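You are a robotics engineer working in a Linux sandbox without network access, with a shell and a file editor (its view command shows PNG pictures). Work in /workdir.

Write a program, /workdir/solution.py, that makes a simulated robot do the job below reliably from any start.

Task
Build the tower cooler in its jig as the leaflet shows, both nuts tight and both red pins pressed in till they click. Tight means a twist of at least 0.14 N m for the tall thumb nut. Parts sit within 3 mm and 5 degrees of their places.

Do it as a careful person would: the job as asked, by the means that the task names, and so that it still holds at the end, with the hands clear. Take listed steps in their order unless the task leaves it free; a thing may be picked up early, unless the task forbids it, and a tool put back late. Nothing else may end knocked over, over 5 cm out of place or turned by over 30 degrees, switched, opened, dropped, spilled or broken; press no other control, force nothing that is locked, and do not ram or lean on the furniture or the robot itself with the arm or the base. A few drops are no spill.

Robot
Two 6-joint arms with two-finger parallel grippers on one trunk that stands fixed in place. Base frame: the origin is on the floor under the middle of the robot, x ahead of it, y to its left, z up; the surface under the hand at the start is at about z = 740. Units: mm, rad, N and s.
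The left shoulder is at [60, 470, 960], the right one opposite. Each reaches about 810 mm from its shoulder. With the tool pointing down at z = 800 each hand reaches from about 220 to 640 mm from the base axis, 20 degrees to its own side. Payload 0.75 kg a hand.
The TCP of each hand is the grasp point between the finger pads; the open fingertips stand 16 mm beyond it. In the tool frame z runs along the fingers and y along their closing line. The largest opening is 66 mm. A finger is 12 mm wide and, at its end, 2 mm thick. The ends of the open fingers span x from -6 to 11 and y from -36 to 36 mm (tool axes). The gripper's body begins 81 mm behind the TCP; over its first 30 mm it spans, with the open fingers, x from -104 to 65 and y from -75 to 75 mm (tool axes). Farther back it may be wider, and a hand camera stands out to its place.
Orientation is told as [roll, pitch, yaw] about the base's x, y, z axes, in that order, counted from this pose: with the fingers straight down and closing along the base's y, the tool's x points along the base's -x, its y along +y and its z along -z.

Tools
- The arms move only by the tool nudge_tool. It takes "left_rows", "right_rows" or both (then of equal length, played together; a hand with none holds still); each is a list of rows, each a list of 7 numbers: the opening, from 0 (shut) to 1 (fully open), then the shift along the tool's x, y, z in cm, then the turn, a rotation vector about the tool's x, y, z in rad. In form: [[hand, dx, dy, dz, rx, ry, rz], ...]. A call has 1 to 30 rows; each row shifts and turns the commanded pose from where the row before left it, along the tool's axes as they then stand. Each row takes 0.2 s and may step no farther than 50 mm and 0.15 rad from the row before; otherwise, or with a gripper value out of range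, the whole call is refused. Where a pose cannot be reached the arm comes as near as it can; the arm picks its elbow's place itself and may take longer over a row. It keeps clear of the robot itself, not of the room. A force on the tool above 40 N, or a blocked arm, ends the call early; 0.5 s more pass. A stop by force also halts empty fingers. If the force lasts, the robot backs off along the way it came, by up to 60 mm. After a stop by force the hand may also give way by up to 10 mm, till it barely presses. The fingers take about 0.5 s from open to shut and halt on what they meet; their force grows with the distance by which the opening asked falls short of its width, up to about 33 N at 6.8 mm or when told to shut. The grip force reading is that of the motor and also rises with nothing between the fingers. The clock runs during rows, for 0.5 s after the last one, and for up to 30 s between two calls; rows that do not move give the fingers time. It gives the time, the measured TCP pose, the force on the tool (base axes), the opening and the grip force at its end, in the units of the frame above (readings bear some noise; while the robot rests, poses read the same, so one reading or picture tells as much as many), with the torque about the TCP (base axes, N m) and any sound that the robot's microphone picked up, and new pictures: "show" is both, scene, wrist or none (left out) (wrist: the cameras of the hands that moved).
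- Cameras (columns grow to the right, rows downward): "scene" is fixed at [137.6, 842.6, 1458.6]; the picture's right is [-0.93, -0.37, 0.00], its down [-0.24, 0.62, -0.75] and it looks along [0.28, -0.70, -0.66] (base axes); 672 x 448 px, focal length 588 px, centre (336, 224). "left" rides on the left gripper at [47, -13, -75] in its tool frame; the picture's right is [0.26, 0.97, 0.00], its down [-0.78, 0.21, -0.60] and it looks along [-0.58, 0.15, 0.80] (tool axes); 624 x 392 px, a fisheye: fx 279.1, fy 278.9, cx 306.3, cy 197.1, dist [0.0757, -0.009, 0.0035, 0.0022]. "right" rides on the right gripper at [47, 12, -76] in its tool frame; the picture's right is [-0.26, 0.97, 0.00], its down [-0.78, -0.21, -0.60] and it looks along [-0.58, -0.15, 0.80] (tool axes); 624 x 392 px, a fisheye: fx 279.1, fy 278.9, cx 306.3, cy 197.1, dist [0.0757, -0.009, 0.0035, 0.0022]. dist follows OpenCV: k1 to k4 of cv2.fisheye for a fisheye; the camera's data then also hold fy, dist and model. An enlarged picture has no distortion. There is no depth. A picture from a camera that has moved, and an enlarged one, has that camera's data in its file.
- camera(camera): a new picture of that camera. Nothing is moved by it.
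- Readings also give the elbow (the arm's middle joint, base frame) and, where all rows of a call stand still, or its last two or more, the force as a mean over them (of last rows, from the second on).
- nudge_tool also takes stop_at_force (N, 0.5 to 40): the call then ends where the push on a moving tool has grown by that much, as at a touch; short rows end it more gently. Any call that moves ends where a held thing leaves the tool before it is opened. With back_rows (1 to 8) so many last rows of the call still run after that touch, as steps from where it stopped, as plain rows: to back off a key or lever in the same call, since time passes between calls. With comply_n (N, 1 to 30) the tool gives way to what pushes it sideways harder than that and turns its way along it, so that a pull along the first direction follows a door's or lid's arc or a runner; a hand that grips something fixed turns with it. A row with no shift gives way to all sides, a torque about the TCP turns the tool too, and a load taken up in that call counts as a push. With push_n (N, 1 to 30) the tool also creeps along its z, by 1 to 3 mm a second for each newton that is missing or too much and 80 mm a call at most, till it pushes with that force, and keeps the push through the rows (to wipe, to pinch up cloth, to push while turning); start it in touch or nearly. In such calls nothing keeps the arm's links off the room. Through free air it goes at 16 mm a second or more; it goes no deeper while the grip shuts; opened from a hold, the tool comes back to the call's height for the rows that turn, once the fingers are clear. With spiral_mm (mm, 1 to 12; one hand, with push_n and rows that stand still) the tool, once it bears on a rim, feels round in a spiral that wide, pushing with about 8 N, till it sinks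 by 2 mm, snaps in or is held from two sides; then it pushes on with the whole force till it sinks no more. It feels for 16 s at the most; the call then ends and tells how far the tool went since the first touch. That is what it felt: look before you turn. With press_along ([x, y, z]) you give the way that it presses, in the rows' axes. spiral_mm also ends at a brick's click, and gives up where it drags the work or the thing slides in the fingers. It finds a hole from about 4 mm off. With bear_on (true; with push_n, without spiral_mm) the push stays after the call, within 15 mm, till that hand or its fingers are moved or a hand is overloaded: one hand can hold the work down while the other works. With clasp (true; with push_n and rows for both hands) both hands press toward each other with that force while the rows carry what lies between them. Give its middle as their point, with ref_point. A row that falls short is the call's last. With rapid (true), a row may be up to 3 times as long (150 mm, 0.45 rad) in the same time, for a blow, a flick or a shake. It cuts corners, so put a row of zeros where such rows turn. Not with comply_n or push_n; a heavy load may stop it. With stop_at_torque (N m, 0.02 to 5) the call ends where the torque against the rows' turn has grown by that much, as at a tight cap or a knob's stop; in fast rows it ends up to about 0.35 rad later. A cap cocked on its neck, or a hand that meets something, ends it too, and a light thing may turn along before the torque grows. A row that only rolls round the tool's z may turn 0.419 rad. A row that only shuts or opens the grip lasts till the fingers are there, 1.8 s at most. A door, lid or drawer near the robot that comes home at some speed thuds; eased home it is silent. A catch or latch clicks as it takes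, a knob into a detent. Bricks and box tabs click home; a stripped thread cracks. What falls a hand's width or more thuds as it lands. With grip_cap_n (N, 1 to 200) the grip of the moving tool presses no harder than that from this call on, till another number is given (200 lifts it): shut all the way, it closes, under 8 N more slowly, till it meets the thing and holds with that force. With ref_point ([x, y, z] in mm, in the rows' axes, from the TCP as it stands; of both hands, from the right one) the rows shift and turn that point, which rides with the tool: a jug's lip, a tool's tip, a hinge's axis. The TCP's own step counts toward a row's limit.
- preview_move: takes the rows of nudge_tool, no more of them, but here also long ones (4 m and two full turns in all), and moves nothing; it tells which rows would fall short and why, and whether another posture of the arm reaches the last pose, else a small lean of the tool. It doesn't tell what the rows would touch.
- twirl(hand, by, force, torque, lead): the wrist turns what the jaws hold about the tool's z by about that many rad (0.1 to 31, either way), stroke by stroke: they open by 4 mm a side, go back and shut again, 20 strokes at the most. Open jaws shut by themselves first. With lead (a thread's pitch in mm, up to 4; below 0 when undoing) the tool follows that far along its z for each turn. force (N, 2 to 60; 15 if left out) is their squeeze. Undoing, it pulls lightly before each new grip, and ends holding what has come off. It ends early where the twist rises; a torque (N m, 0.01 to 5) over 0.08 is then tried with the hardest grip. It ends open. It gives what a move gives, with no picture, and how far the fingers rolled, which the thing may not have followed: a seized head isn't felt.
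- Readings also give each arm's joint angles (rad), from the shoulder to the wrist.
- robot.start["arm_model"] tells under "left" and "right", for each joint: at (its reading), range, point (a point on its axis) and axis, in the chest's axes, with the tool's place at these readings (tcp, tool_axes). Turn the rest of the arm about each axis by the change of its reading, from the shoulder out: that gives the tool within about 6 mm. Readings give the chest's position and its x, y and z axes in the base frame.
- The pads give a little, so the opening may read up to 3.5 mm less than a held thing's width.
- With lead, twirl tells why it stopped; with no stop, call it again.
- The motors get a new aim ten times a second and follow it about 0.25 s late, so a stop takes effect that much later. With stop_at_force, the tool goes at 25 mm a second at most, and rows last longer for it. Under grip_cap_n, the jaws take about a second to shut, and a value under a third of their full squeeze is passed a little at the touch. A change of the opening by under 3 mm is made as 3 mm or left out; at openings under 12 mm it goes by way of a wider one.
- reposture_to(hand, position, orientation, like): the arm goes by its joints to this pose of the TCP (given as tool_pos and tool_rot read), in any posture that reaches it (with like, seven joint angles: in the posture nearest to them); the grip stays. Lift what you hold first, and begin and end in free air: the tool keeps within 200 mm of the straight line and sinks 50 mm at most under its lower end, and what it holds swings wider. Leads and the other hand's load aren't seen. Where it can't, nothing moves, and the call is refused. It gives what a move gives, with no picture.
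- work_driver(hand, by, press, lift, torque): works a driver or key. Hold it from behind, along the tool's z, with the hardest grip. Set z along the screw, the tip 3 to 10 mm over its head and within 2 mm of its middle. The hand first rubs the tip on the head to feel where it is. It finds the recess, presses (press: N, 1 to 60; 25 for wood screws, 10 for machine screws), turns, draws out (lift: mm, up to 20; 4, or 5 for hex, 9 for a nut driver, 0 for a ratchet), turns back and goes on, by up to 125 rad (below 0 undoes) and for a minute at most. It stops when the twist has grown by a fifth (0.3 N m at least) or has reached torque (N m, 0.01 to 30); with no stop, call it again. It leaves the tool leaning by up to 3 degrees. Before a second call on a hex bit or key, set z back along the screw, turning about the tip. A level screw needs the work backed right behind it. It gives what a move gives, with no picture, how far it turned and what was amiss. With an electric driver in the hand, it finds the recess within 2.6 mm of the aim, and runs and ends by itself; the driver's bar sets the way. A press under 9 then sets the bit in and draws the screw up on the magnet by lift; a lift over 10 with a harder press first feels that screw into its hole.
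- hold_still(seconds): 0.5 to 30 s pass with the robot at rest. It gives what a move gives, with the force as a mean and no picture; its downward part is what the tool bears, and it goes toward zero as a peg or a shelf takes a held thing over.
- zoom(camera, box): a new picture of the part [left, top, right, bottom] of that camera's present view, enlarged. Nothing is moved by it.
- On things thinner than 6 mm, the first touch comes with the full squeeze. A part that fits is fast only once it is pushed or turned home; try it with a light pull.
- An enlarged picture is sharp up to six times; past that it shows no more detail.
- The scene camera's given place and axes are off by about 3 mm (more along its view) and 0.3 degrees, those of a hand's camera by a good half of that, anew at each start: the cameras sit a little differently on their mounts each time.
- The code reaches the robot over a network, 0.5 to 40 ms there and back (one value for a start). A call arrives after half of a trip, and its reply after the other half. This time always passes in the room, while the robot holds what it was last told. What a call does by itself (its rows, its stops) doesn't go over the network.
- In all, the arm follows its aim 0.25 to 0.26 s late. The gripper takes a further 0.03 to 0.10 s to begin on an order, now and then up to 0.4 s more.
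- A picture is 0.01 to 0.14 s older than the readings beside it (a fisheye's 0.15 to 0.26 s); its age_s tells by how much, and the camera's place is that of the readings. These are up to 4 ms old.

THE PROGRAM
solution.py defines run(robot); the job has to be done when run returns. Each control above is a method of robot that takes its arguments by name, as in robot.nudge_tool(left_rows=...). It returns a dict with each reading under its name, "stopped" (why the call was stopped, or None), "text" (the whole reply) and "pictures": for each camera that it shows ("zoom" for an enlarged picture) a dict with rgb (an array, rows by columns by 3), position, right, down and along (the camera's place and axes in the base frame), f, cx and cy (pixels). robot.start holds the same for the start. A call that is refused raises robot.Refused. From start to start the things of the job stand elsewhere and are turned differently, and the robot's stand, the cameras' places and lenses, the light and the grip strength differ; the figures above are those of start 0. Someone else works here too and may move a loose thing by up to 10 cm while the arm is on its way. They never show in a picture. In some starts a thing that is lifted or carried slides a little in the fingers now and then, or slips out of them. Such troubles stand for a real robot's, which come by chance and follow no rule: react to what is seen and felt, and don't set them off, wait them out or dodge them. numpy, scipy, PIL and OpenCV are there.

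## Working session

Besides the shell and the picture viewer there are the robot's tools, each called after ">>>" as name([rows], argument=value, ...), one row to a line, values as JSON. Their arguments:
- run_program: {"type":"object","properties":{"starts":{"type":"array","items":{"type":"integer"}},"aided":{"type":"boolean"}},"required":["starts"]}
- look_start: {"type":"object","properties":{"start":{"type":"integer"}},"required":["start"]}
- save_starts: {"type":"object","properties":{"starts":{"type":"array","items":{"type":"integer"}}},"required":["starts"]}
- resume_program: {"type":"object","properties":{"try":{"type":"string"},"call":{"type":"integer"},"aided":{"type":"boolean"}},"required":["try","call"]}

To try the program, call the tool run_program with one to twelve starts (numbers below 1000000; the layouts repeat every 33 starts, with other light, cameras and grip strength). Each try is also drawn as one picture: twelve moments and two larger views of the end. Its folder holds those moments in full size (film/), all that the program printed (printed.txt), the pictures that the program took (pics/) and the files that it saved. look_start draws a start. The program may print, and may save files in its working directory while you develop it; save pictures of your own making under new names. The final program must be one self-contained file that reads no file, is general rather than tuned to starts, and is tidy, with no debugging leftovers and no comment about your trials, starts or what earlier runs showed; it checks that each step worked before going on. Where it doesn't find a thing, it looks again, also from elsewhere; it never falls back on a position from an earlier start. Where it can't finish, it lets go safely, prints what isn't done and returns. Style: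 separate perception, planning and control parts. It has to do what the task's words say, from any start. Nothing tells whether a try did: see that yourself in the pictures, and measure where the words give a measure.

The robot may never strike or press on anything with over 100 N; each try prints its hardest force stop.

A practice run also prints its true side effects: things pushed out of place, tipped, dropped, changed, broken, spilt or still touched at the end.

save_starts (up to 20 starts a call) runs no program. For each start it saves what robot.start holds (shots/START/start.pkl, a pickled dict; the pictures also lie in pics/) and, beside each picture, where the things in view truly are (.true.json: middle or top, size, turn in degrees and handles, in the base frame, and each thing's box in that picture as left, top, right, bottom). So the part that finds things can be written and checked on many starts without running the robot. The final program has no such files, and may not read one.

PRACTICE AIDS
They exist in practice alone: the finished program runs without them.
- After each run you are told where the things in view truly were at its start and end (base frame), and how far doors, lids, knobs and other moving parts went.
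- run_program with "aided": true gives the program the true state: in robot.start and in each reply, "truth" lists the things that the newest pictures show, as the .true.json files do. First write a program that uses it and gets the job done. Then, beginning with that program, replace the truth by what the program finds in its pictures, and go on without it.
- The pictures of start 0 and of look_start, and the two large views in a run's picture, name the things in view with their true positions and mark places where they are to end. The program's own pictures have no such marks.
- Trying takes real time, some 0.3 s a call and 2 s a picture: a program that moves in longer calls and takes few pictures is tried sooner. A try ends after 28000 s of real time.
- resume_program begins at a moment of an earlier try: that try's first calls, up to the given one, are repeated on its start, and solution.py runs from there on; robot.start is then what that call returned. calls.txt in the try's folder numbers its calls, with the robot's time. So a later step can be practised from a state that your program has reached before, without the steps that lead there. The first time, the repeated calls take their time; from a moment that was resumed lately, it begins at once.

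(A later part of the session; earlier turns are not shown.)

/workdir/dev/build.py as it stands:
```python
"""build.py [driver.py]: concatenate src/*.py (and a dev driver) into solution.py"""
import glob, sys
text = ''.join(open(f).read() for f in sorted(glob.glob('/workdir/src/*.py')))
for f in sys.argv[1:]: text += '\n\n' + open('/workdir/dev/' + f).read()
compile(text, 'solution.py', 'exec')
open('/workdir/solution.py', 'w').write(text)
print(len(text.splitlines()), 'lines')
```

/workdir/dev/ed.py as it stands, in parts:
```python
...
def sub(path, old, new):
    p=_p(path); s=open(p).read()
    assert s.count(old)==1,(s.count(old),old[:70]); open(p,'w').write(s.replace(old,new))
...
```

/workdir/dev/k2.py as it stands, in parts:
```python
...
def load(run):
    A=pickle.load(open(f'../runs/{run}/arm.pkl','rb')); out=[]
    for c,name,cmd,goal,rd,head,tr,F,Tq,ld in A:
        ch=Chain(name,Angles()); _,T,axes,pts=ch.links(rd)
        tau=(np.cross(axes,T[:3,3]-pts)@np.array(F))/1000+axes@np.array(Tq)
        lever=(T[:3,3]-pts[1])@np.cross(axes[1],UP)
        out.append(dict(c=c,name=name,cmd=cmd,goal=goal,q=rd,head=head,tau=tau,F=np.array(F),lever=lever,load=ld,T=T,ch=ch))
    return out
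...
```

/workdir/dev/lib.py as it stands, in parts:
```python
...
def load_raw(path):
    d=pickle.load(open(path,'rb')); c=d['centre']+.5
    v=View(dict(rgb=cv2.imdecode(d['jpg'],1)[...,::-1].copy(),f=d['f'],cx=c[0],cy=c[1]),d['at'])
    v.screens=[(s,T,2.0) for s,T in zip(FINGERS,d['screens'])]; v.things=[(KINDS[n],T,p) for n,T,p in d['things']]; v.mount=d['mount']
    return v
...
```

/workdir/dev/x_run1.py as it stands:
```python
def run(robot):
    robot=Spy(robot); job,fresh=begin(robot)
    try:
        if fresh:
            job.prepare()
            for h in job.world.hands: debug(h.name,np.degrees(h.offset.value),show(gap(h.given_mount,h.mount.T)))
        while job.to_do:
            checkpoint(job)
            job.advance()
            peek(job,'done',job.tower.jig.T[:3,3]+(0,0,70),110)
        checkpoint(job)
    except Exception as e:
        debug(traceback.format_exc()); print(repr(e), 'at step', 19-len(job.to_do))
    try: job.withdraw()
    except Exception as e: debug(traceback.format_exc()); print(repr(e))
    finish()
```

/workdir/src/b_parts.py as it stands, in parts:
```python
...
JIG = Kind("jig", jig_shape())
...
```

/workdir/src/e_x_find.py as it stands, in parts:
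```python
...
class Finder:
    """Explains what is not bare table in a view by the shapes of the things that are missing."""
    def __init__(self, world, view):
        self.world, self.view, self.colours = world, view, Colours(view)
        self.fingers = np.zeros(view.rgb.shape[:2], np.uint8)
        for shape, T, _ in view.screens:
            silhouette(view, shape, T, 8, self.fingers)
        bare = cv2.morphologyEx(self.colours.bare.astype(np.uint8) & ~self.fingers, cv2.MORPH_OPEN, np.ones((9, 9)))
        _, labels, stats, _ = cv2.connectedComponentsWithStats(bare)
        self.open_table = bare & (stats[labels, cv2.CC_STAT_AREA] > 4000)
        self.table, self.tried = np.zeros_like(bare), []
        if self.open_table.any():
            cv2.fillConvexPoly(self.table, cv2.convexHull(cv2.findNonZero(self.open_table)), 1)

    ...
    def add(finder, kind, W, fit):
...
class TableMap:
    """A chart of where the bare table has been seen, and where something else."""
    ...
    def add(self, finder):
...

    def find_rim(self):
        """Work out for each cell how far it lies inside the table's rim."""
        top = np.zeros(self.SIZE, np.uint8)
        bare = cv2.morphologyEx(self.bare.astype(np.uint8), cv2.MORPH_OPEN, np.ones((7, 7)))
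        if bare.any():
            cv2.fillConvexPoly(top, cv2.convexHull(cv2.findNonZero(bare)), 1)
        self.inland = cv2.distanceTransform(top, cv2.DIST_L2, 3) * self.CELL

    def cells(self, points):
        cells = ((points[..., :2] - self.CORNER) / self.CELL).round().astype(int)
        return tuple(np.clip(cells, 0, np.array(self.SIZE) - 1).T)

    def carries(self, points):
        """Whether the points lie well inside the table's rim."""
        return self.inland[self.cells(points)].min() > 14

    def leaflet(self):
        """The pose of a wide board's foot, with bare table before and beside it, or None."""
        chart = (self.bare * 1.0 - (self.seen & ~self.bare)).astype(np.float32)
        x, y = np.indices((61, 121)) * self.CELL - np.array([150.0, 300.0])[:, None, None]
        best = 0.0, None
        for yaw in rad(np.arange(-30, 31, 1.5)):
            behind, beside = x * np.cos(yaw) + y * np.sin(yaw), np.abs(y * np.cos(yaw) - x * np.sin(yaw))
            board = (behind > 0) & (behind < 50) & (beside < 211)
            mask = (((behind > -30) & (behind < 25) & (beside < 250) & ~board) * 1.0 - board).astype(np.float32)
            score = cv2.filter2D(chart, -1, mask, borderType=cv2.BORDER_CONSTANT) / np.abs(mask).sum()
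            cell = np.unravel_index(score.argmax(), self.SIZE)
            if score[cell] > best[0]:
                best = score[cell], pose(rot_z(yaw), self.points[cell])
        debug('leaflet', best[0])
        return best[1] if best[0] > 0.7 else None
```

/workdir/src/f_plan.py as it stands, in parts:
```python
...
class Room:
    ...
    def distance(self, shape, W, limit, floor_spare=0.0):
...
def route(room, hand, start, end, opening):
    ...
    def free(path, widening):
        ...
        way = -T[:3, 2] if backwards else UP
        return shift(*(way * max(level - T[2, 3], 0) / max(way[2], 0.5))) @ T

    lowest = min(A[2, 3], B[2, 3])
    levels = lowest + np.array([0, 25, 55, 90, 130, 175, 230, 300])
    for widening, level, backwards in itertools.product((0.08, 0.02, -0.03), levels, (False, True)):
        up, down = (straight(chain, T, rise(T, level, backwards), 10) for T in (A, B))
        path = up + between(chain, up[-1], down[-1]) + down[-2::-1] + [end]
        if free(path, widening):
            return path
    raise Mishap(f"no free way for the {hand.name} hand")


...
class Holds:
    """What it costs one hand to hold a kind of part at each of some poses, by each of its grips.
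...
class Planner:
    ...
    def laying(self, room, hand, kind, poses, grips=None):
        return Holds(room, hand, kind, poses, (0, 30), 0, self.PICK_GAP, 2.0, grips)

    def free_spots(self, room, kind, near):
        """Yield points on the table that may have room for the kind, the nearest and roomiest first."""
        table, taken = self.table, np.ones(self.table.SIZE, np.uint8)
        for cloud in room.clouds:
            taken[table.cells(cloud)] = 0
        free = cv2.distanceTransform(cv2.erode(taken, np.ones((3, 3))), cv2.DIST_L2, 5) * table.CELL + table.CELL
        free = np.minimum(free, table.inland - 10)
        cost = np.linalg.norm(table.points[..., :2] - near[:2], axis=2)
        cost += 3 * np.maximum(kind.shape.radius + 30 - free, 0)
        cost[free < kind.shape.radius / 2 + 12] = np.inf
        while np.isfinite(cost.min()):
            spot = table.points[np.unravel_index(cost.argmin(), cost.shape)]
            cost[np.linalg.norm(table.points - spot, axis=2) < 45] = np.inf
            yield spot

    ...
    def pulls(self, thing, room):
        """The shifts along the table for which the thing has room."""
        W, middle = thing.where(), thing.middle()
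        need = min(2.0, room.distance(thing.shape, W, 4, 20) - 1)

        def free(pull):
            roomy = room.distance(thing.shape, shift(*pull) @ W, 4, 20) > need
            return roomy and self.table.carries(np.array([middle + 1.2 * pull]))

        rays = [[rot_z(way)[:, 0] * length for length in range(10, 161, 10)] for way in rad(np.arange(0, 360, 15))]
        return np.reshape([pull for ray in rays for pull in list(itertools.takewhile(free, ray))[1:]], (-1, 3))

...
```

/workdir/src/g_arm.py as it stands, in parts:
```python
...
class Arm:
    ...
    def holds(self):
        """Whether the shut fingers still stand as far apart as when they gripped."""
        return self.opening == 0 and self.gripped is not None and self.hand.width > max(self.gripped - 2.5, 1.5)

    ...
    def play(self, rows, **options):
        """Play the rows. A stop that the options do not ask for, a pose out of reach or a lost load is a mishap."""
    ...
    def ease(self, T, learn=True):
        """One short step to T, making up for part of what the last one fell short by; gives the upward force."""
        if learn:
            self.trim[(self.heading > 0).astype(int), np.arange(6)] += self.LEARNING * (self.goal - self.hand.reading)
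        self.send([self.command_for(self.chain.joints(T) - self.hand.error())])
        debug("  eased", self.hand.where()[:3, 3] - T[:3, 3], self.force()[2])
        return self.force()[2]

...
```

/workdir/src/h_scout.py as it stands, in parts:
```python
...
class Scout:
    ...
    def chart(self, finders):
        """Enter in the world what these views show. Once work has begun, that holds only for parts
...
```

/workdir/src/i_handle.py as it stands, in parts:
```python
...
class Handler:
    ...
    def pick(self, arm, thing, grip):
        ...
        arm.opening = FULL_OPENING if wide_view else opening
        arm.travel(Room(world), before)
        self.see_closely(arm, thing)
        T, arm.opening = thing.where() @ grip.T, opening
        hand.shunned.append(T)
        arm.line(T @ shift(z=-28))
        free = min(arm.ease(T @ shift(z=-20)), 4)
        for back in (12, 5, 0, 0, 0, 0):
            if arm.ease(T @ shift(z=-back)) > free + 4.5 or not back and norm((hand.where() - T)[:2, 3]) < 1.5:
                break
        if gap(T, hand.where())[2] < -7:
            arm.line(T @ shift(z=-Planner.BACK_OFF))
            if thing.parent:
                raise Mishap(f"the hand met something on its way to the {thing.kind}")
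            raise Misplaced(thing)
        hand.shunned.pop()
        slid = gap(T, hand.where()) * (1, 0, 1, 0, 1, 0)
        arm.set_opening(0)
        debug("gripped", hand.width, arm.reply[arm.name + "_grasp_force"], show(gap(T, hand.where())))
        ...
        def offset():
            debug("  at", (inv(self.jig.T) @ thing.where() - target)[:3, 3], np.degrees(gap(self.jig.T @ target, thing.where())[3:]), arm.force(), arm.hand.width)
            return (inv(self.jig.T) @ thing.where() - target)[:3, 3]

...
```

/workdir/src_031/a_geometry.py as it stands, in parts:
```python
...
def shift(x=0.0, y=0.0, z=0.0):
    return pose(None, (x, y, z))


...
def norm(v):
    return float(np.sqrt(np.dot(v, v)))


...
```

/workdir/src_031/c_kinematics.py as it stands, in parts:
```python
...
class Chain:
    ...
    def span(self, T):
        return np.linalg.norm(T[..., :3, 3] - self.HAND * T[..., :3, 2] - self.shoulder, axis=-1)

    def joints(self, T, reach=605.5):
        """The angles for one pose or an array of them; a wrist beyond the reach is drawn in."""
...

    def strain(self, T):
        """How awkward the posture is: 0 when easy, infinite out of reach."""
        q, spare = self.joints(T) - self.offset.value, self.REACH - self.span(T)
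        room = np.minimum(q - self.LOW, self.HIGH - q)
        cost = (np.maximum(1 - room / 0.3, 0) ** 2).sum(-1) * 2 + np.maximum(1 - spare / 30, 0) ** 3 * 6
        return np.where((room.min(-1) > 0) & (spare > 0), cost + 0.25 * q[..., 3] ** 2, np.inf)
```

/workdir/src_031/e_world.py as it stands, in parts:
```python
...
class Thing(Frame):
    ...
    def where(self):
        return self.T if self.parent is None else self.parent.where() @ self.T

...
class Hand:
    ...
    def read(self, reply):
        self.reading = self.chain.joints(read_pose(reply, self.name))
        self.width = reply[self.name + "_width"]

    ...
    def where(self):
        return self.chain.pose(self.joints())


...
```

```bash
cd /workdir; python3 - <<'E'
import pickle,glob
d=pickle.load(open(sorted(glob.glob('shots/*/start.pkl'))[0],'rb'))
for j in d['arm_model']['right']['joints'] if isinstance(d['arm_model']['right'],dict) and 'joints' in d['arm_model']['right'] else [d['arm_model']['right']]: print(j if not isinstance(j,dict) else {k:v for k,v in j.items() if k in('range','at')})
E
cat dev/ed.py; cp -r src src_034; cat > /tmp/e.py <<'E'
from ed import *
sub('e_x_find.py','''        _, labels, stats, _ = cv2.connectedComponentsWithStats(bare)
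        self.open_table = bare & (stats[labels, cv2.CC_STAT_AREA] > 4000)
''','''        count, labels = cv2.connectedComponents(bare)
        lit_areas = np.bincount(labels[self.colours.light > -0.55], minlength=count)
        self.open_table = bare & (lit_areas[labels] > 3500)
''')
sub('e_x_find.py','''    def find_rim(self):
        """Work out for each cell how far it lies inside the table's rim."""
        top = np.zeros(self.SIZE, np.uint8)
        bare = cv2.morphologyEx(self.bare.astype(np.uint8), cv2.MORPH_OPEN, np.ones((7, 7)))
''','''    def signs(self):
        """For each cell 1 if it has been seen bare, -1 if it has only shown something else, else 0."""
        return (self.bare * 1.0 - (self.seen & ~self.bare)).astype(np.float32)

    def find_rim(self):
        """Work out for each cell how far it lies inside the table's rim; the near edge runs across the chart."""
        top, signs = np.zeros(self.SIZE, np.uint8), self.signs()
        bare = cv2.morphologyEx(self.bare.astype(np.uint8), cv2.MORPH_OPEN, np.ones((7, 7)))
        bare[:np.cumsum(signs[:self.SIZE[0] // 3].sum(1)).argmin()] = 0
''')
sub('e_x_find.py','''        chart = (self.bare * 1.0 - (self.seen & ~self.bare)).astype(np.float32)
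        x, y''','''        x, y''')
sub('e_x_find.py','cv2.filter2D(chart, -1,','cv2.filter2D(self.signs(), -1,')
sub('e_x_find.py','''    def carries(self, points):
        """Whether the points lie well inside the table's rim."""
        return self.inland[self.cells(points)].min() > 14
''','''    def carries(self, points, margin=14):
        """Whether the points lie that far inside the table's rim."""
        return self.inland[self.cells(points)].min() > margin

    def brink(self, points):
        """The cost of handling a part at each point, from which it might fall over the rim if it slipped."""
        return (np.maximum(80 - self.inland[self.cells(points)].T, 0) / 30) ** 2
''')
sub('f_plan.py','''        return Holds(room, hand, kind, poses, (0, 30), 0, self.PICK_GAP, 2.0, grips)
''','''        holds = Holds(room, hand, kind, poses, (0, 30), 0, self.PICK_GAP, 2.0, grips)
        holds.cost += self.table.brink(np.array(poses)[:, :3, 3])[:, None, None]
        return holds
''')
sub('f_plan.py','''        cost = np.linalg.norm(table.points[..., :2] - near[:2], axis=2)
''','''        cost = np.linalg.norm(table.points[..., :2] - near[:2], axis=2) + 20 * table.brink(table.points)
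''')
sub('f_plan.py','self.table.carries(np.array([middle + 1.2 * pull]))','self.table.carries(middle + 1.2 * pull, margin)')
sub('f_plan.py','''        need = min(2.0, room.distance(thing.shape, W, 4, 20) - 1)
''','''        need = min(2.0, room.distance(thing.shape, W, 4, 20) - 1)
        margin = 45 if self.table.carries(middle, 50) else 14
''')
sub('i_handle.py','''            if arm.ease(T @ shift(z=-back)) > free + 4.5 or not back and norm((hand.where() - T)[:2, 3]) < 1.5:
                break
''','''            if arm.ease(T @ shift(z=-back)) > free + 4.5:
                arm.ease(hand.where(), False)
                break
            if not back and norm((hand.where() - T)[:2, 3]) < 1.5:
                break
''')
sub('c_kinematics.py','''    def strain(self, T):
        """How awkward the posture is: 0 when easy, infinite out of reach."""
        q, spare = self.joints(T) - self.offset.value, self.REACH - self.span(T)
        room = np.minimum(q - self.LOW, self.HIGH - q)
''','''    def play(self, q):
        """How far each joint is from the nearer end of its range."""
        return np.minimum(q - self.offset.value - self.LOW, self.HIGH + self.offset.value - q)

    def strain(self, T):
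        """How awkward the posture is: 0 when easy, infinite out of reach."""
        q, spare = self.joints(T), self.REACH - self.span(T)
        room = self.play(q)
''')
sub('f_plan.py','''        if free(path, widening):
''','''        if (widening < 0 or chain.play(np.array(path)).min() > -0.05) and free(path, widening):
''')
E
cd dev; PYTHONPATH=. python3 /tmp/e.py; cd ..; grep -n "0.25 \* q" src/c_kinematics.py
```

```text
{'at': [0.90792, 0.3084, 0.0, 1.39347, -0.00035, 1.45211, 0.90513], 'range': [[-3.05433, 3.05433], [-1.81514, 1.22173], [0.0, 0.0], [0.03491, 3.10669], [-3.05433, 3.05433], [-1.8326, 2.19911], [-3.05433, 3.05433]]}
def _p(path):
    return '/workdir/src/'+path+('' if path.endswith('.py') else '.py')
def sub(path, old, new):
    p=_p(path); s=open(p).read()
    assert s.count(old)==1,(s.count(old),old[:70]); open(p,'w').write(s.replace(old,new))
def cut(path, start, end, new):
    """Replace from `start` up to (not including) `end`; end=None means to the end of the file."""
    p=_p(path); s=open(p).read()
    assert s.count(start)==1,(s.count(start),start); a=s.index(start); b=len(s) if end is None else s.index(end,a+1)
    open(p,'w').write(s[:a]+new+s[b:])
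80:        return np.where((room.min(-1) > 0) & (spare > 0), cost + 0.25 * q[..., 3] ** 2, np.inf)
```

```bash
cd /workdir; cat > /tmp/c5.py <<'E'
import sys,glob
exec(open('/workdir/dev/lib.py').read())
for d in sorted(glob.glob('/workdir/runs/03[0-4]_start*')+['/workdir/runs/026_start13','/workdir/runs/027_start13','/workdir/runs/027_start1']):
    fs=sorted(glob.glob(d+'/raw/*survey*'))
    if not fs: continue
    vs=[load_raw(f) for f in fs]; t=TableMap()
    js=[(v.at@T)[:3,3] for v in vs for k,T,p in v.things if k is JIG]; jig=np.median(js,axis=0)
    for v in vs: t.add(Finder(None,v))
    P=t.points[t.inland>0]; L=t.leaflet()
    print(d.split('/')[-1],jig[:2].round(),'near',P[:,0].min()-jig[0].round(),'y',P[:,1].min()-jig[1].round(),P[:,1].max()-jig[1].round(),'leaf',None if L is None else (L[:2,3]-jig[:2]).round())
E
timeout 550 python3 /tmp/c5.py & 
(python3 dev/t18.py 034:173:0 034:67:0 034:82:0 034:83:0 034:69:0; SRC=/workdir/src_034 python3 dev/t18.py 034:173:0 034:67:0 034:82:0 034:83:0 034:69:0); wait
```

```text
034:173:0 |......r..r..r.r.r.r.r....r. 11s
034:67:0 |..................r. 8s
026_start13 [454.   1.] near -239.0 y -621.0 619.0 leaf [ 201. -101.]
027_start1 [ 462. -100.] near -237.0 y -620.0 620.0 leaf [233.  -5.]
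027_start13 [454.   1.] near -234.0 y -621.0 619.0 leaf [ 201. -101.]
030_start0 [461.  45.] near -236.0 y -620.0 620.0 leaf [199. -30.]
030_start1 [ 462. -100.] near -237.0 y -620.0 620.0 leaf [233.  -5.]
030_start12 [412.  -3.] near -242.0 y -627.0 618.0 leaf [213. -22.]
030_start13 [455.   1.] near -235.0 y -621.0 619.0 leaf [ 200. -101.]
030_start14 [ 466. -103.] near -241.0 y -617.0 618.0 leaf [224. -92.]
030_start15 [465. -46.] near -235.0 y -619.0 621.0 leaf [220.  61.]
030_start17 [457. 150.] near -237.0 y -620.0 615.0 leaf [228. -65.]
030_start19 [418.  -5.] near -238.0 y -620.0 620.0 leaf [212.  15.]
030_start7 [407.   0.] near -237.0 y -620.0 615.0 leaf [223.  -0.]
030_start8 [ 515. -154.] near -240.0 y -621.0 624.0 leaf [220.  44.]
031_start35 [460. -47.] near -240.0 y -618.0 622.0 leaf [245.   7.]
031_start36 [410.  99.] near -235.0 y -619.0 616.0 leaf [230. -64.]
031_start37 [ 462. -102.] near -237.0 y -618.0 622.0 leaf [233.   2.]
031_start38 [456.  -3.] near -236.0 y -617.0 618.0 leaf [229.  28.]
031_start39 [464.  -0.] near -239.0 y -620.0 620.0 leaf [226.  15.]
031_start41 [ 515. -155.] near -240.0 y -620.0 620.0 leaf [220.  40.]
031_start42 [411. -50.] near -236.0 y -615.0 620.0 leaf [219. -90.]
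031_start43 [463.  -6.] near -238.0 y -619.0 621.0 leaf [237. -64.]
031_start44 [454. -51.] near -234.0 y -619.0 616.0 leaf [226.  96.]
031_start49 [510.   2.] near -235.0 y -622.0 618.0 leaf [200.  48.]
031_start51 [451.  52.] near -236.0 y -617.0 618.0 leaf [219. -22.]
031_start8 [ 515. -154.] near -240.0 y -621.0 624.0 leaf [220.  44.]
032_start107 [ 515. -155.] near -235.0 y -620.0 620.0 leaf [225.  45.]
032_start41 [ 515. -155.] near -235.0 y -620.0 620.0 leaf [220.  45.]
032_start74 [ 514. -155.] near -239.0 y -620.0 620.0 leaf [221.  45.]
032_start8 [ 515. -154.] near -235.0 y -621.0 619.0 leaf [220.  39.]
033_start107 [ 515. -155.] near -240.0 y -620.0 620.0 leaf [220.  45.]
033_start41 [ 515. -155.] near -240.0 y -620.0 620.0 leaf [225.  45.]
033_start74 [ 514. -155.] near -239.0 y -620.0 620.0 leaf [221.  40.]
033_start8 [ 515. -153.] near -235.0 y -622.0 623.0 leaf [220.  43.]
034_start140 [ 514. -155.] near -239.0 y -620.0 620.0 leaf [221.  45.]
034_start173 [ 514. -153.] near -234.0 y -617.0 623.0 leaf [221.  48.]
034_start67 [ 461. -100.] near -236.0 y -620.0 620.0 leaf [229.  -5.]
034_start68 [459. -47.] near -239.0 y -618.0 622.0 leaf [241.   7.]
034_start69 [409. 100.] near -234.0 y -620.0 620.0 leaf [231. -65.]
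034_start70 [ 460. -101.] near -235.0 y -619.0 621.0 leaf [235.   1.]
034_start71 [458.  -4.] near -238.0 y -621.0 619.0 leaf [227.  34.]
034_start73 [407.  -0.] near -237.0 y -620.0 620.0 leaf [223.  -5.]
034_start75 [411. -49.] near -236.0 y -616.0 619.0 leaf [219. -91.]
034_start81 [463. -47.] near -233.0 y -618.0 617.0 leaf [222.  62.]
034_start82 [510.   3.] near -235.0 y -623.0 622.0 leaf [195.  47.]
034_start83 [458. 152.] near -238.0 y -622.0 618.0 leaf [227. -62.]
034:82:0 |......rr............. 40s
034:83:0 |rr...r...r..........r..r. 7s
034:69:0 |r.....r.r..........r... 18s
034:173:0 |......r..r..r.r.r.r.r....r. 11s
034:67:0 |..................r. 6s
034:82:0 |......rr............. 70s
034:83:0 |rr...r...r..........r..r. 8s
034:69:0 |r.....r.r..........r... 19s
```

```bash
cd /workdir; python3 dev/build.py x_dbg.py x_run1.py; python3 dev/names.py
```

```text
3236 lines
once: ['__getattr__', '__repr__', 'persistent_id', 'persistent_load', 'reducer_override']
attr? ['append', 'min']
```

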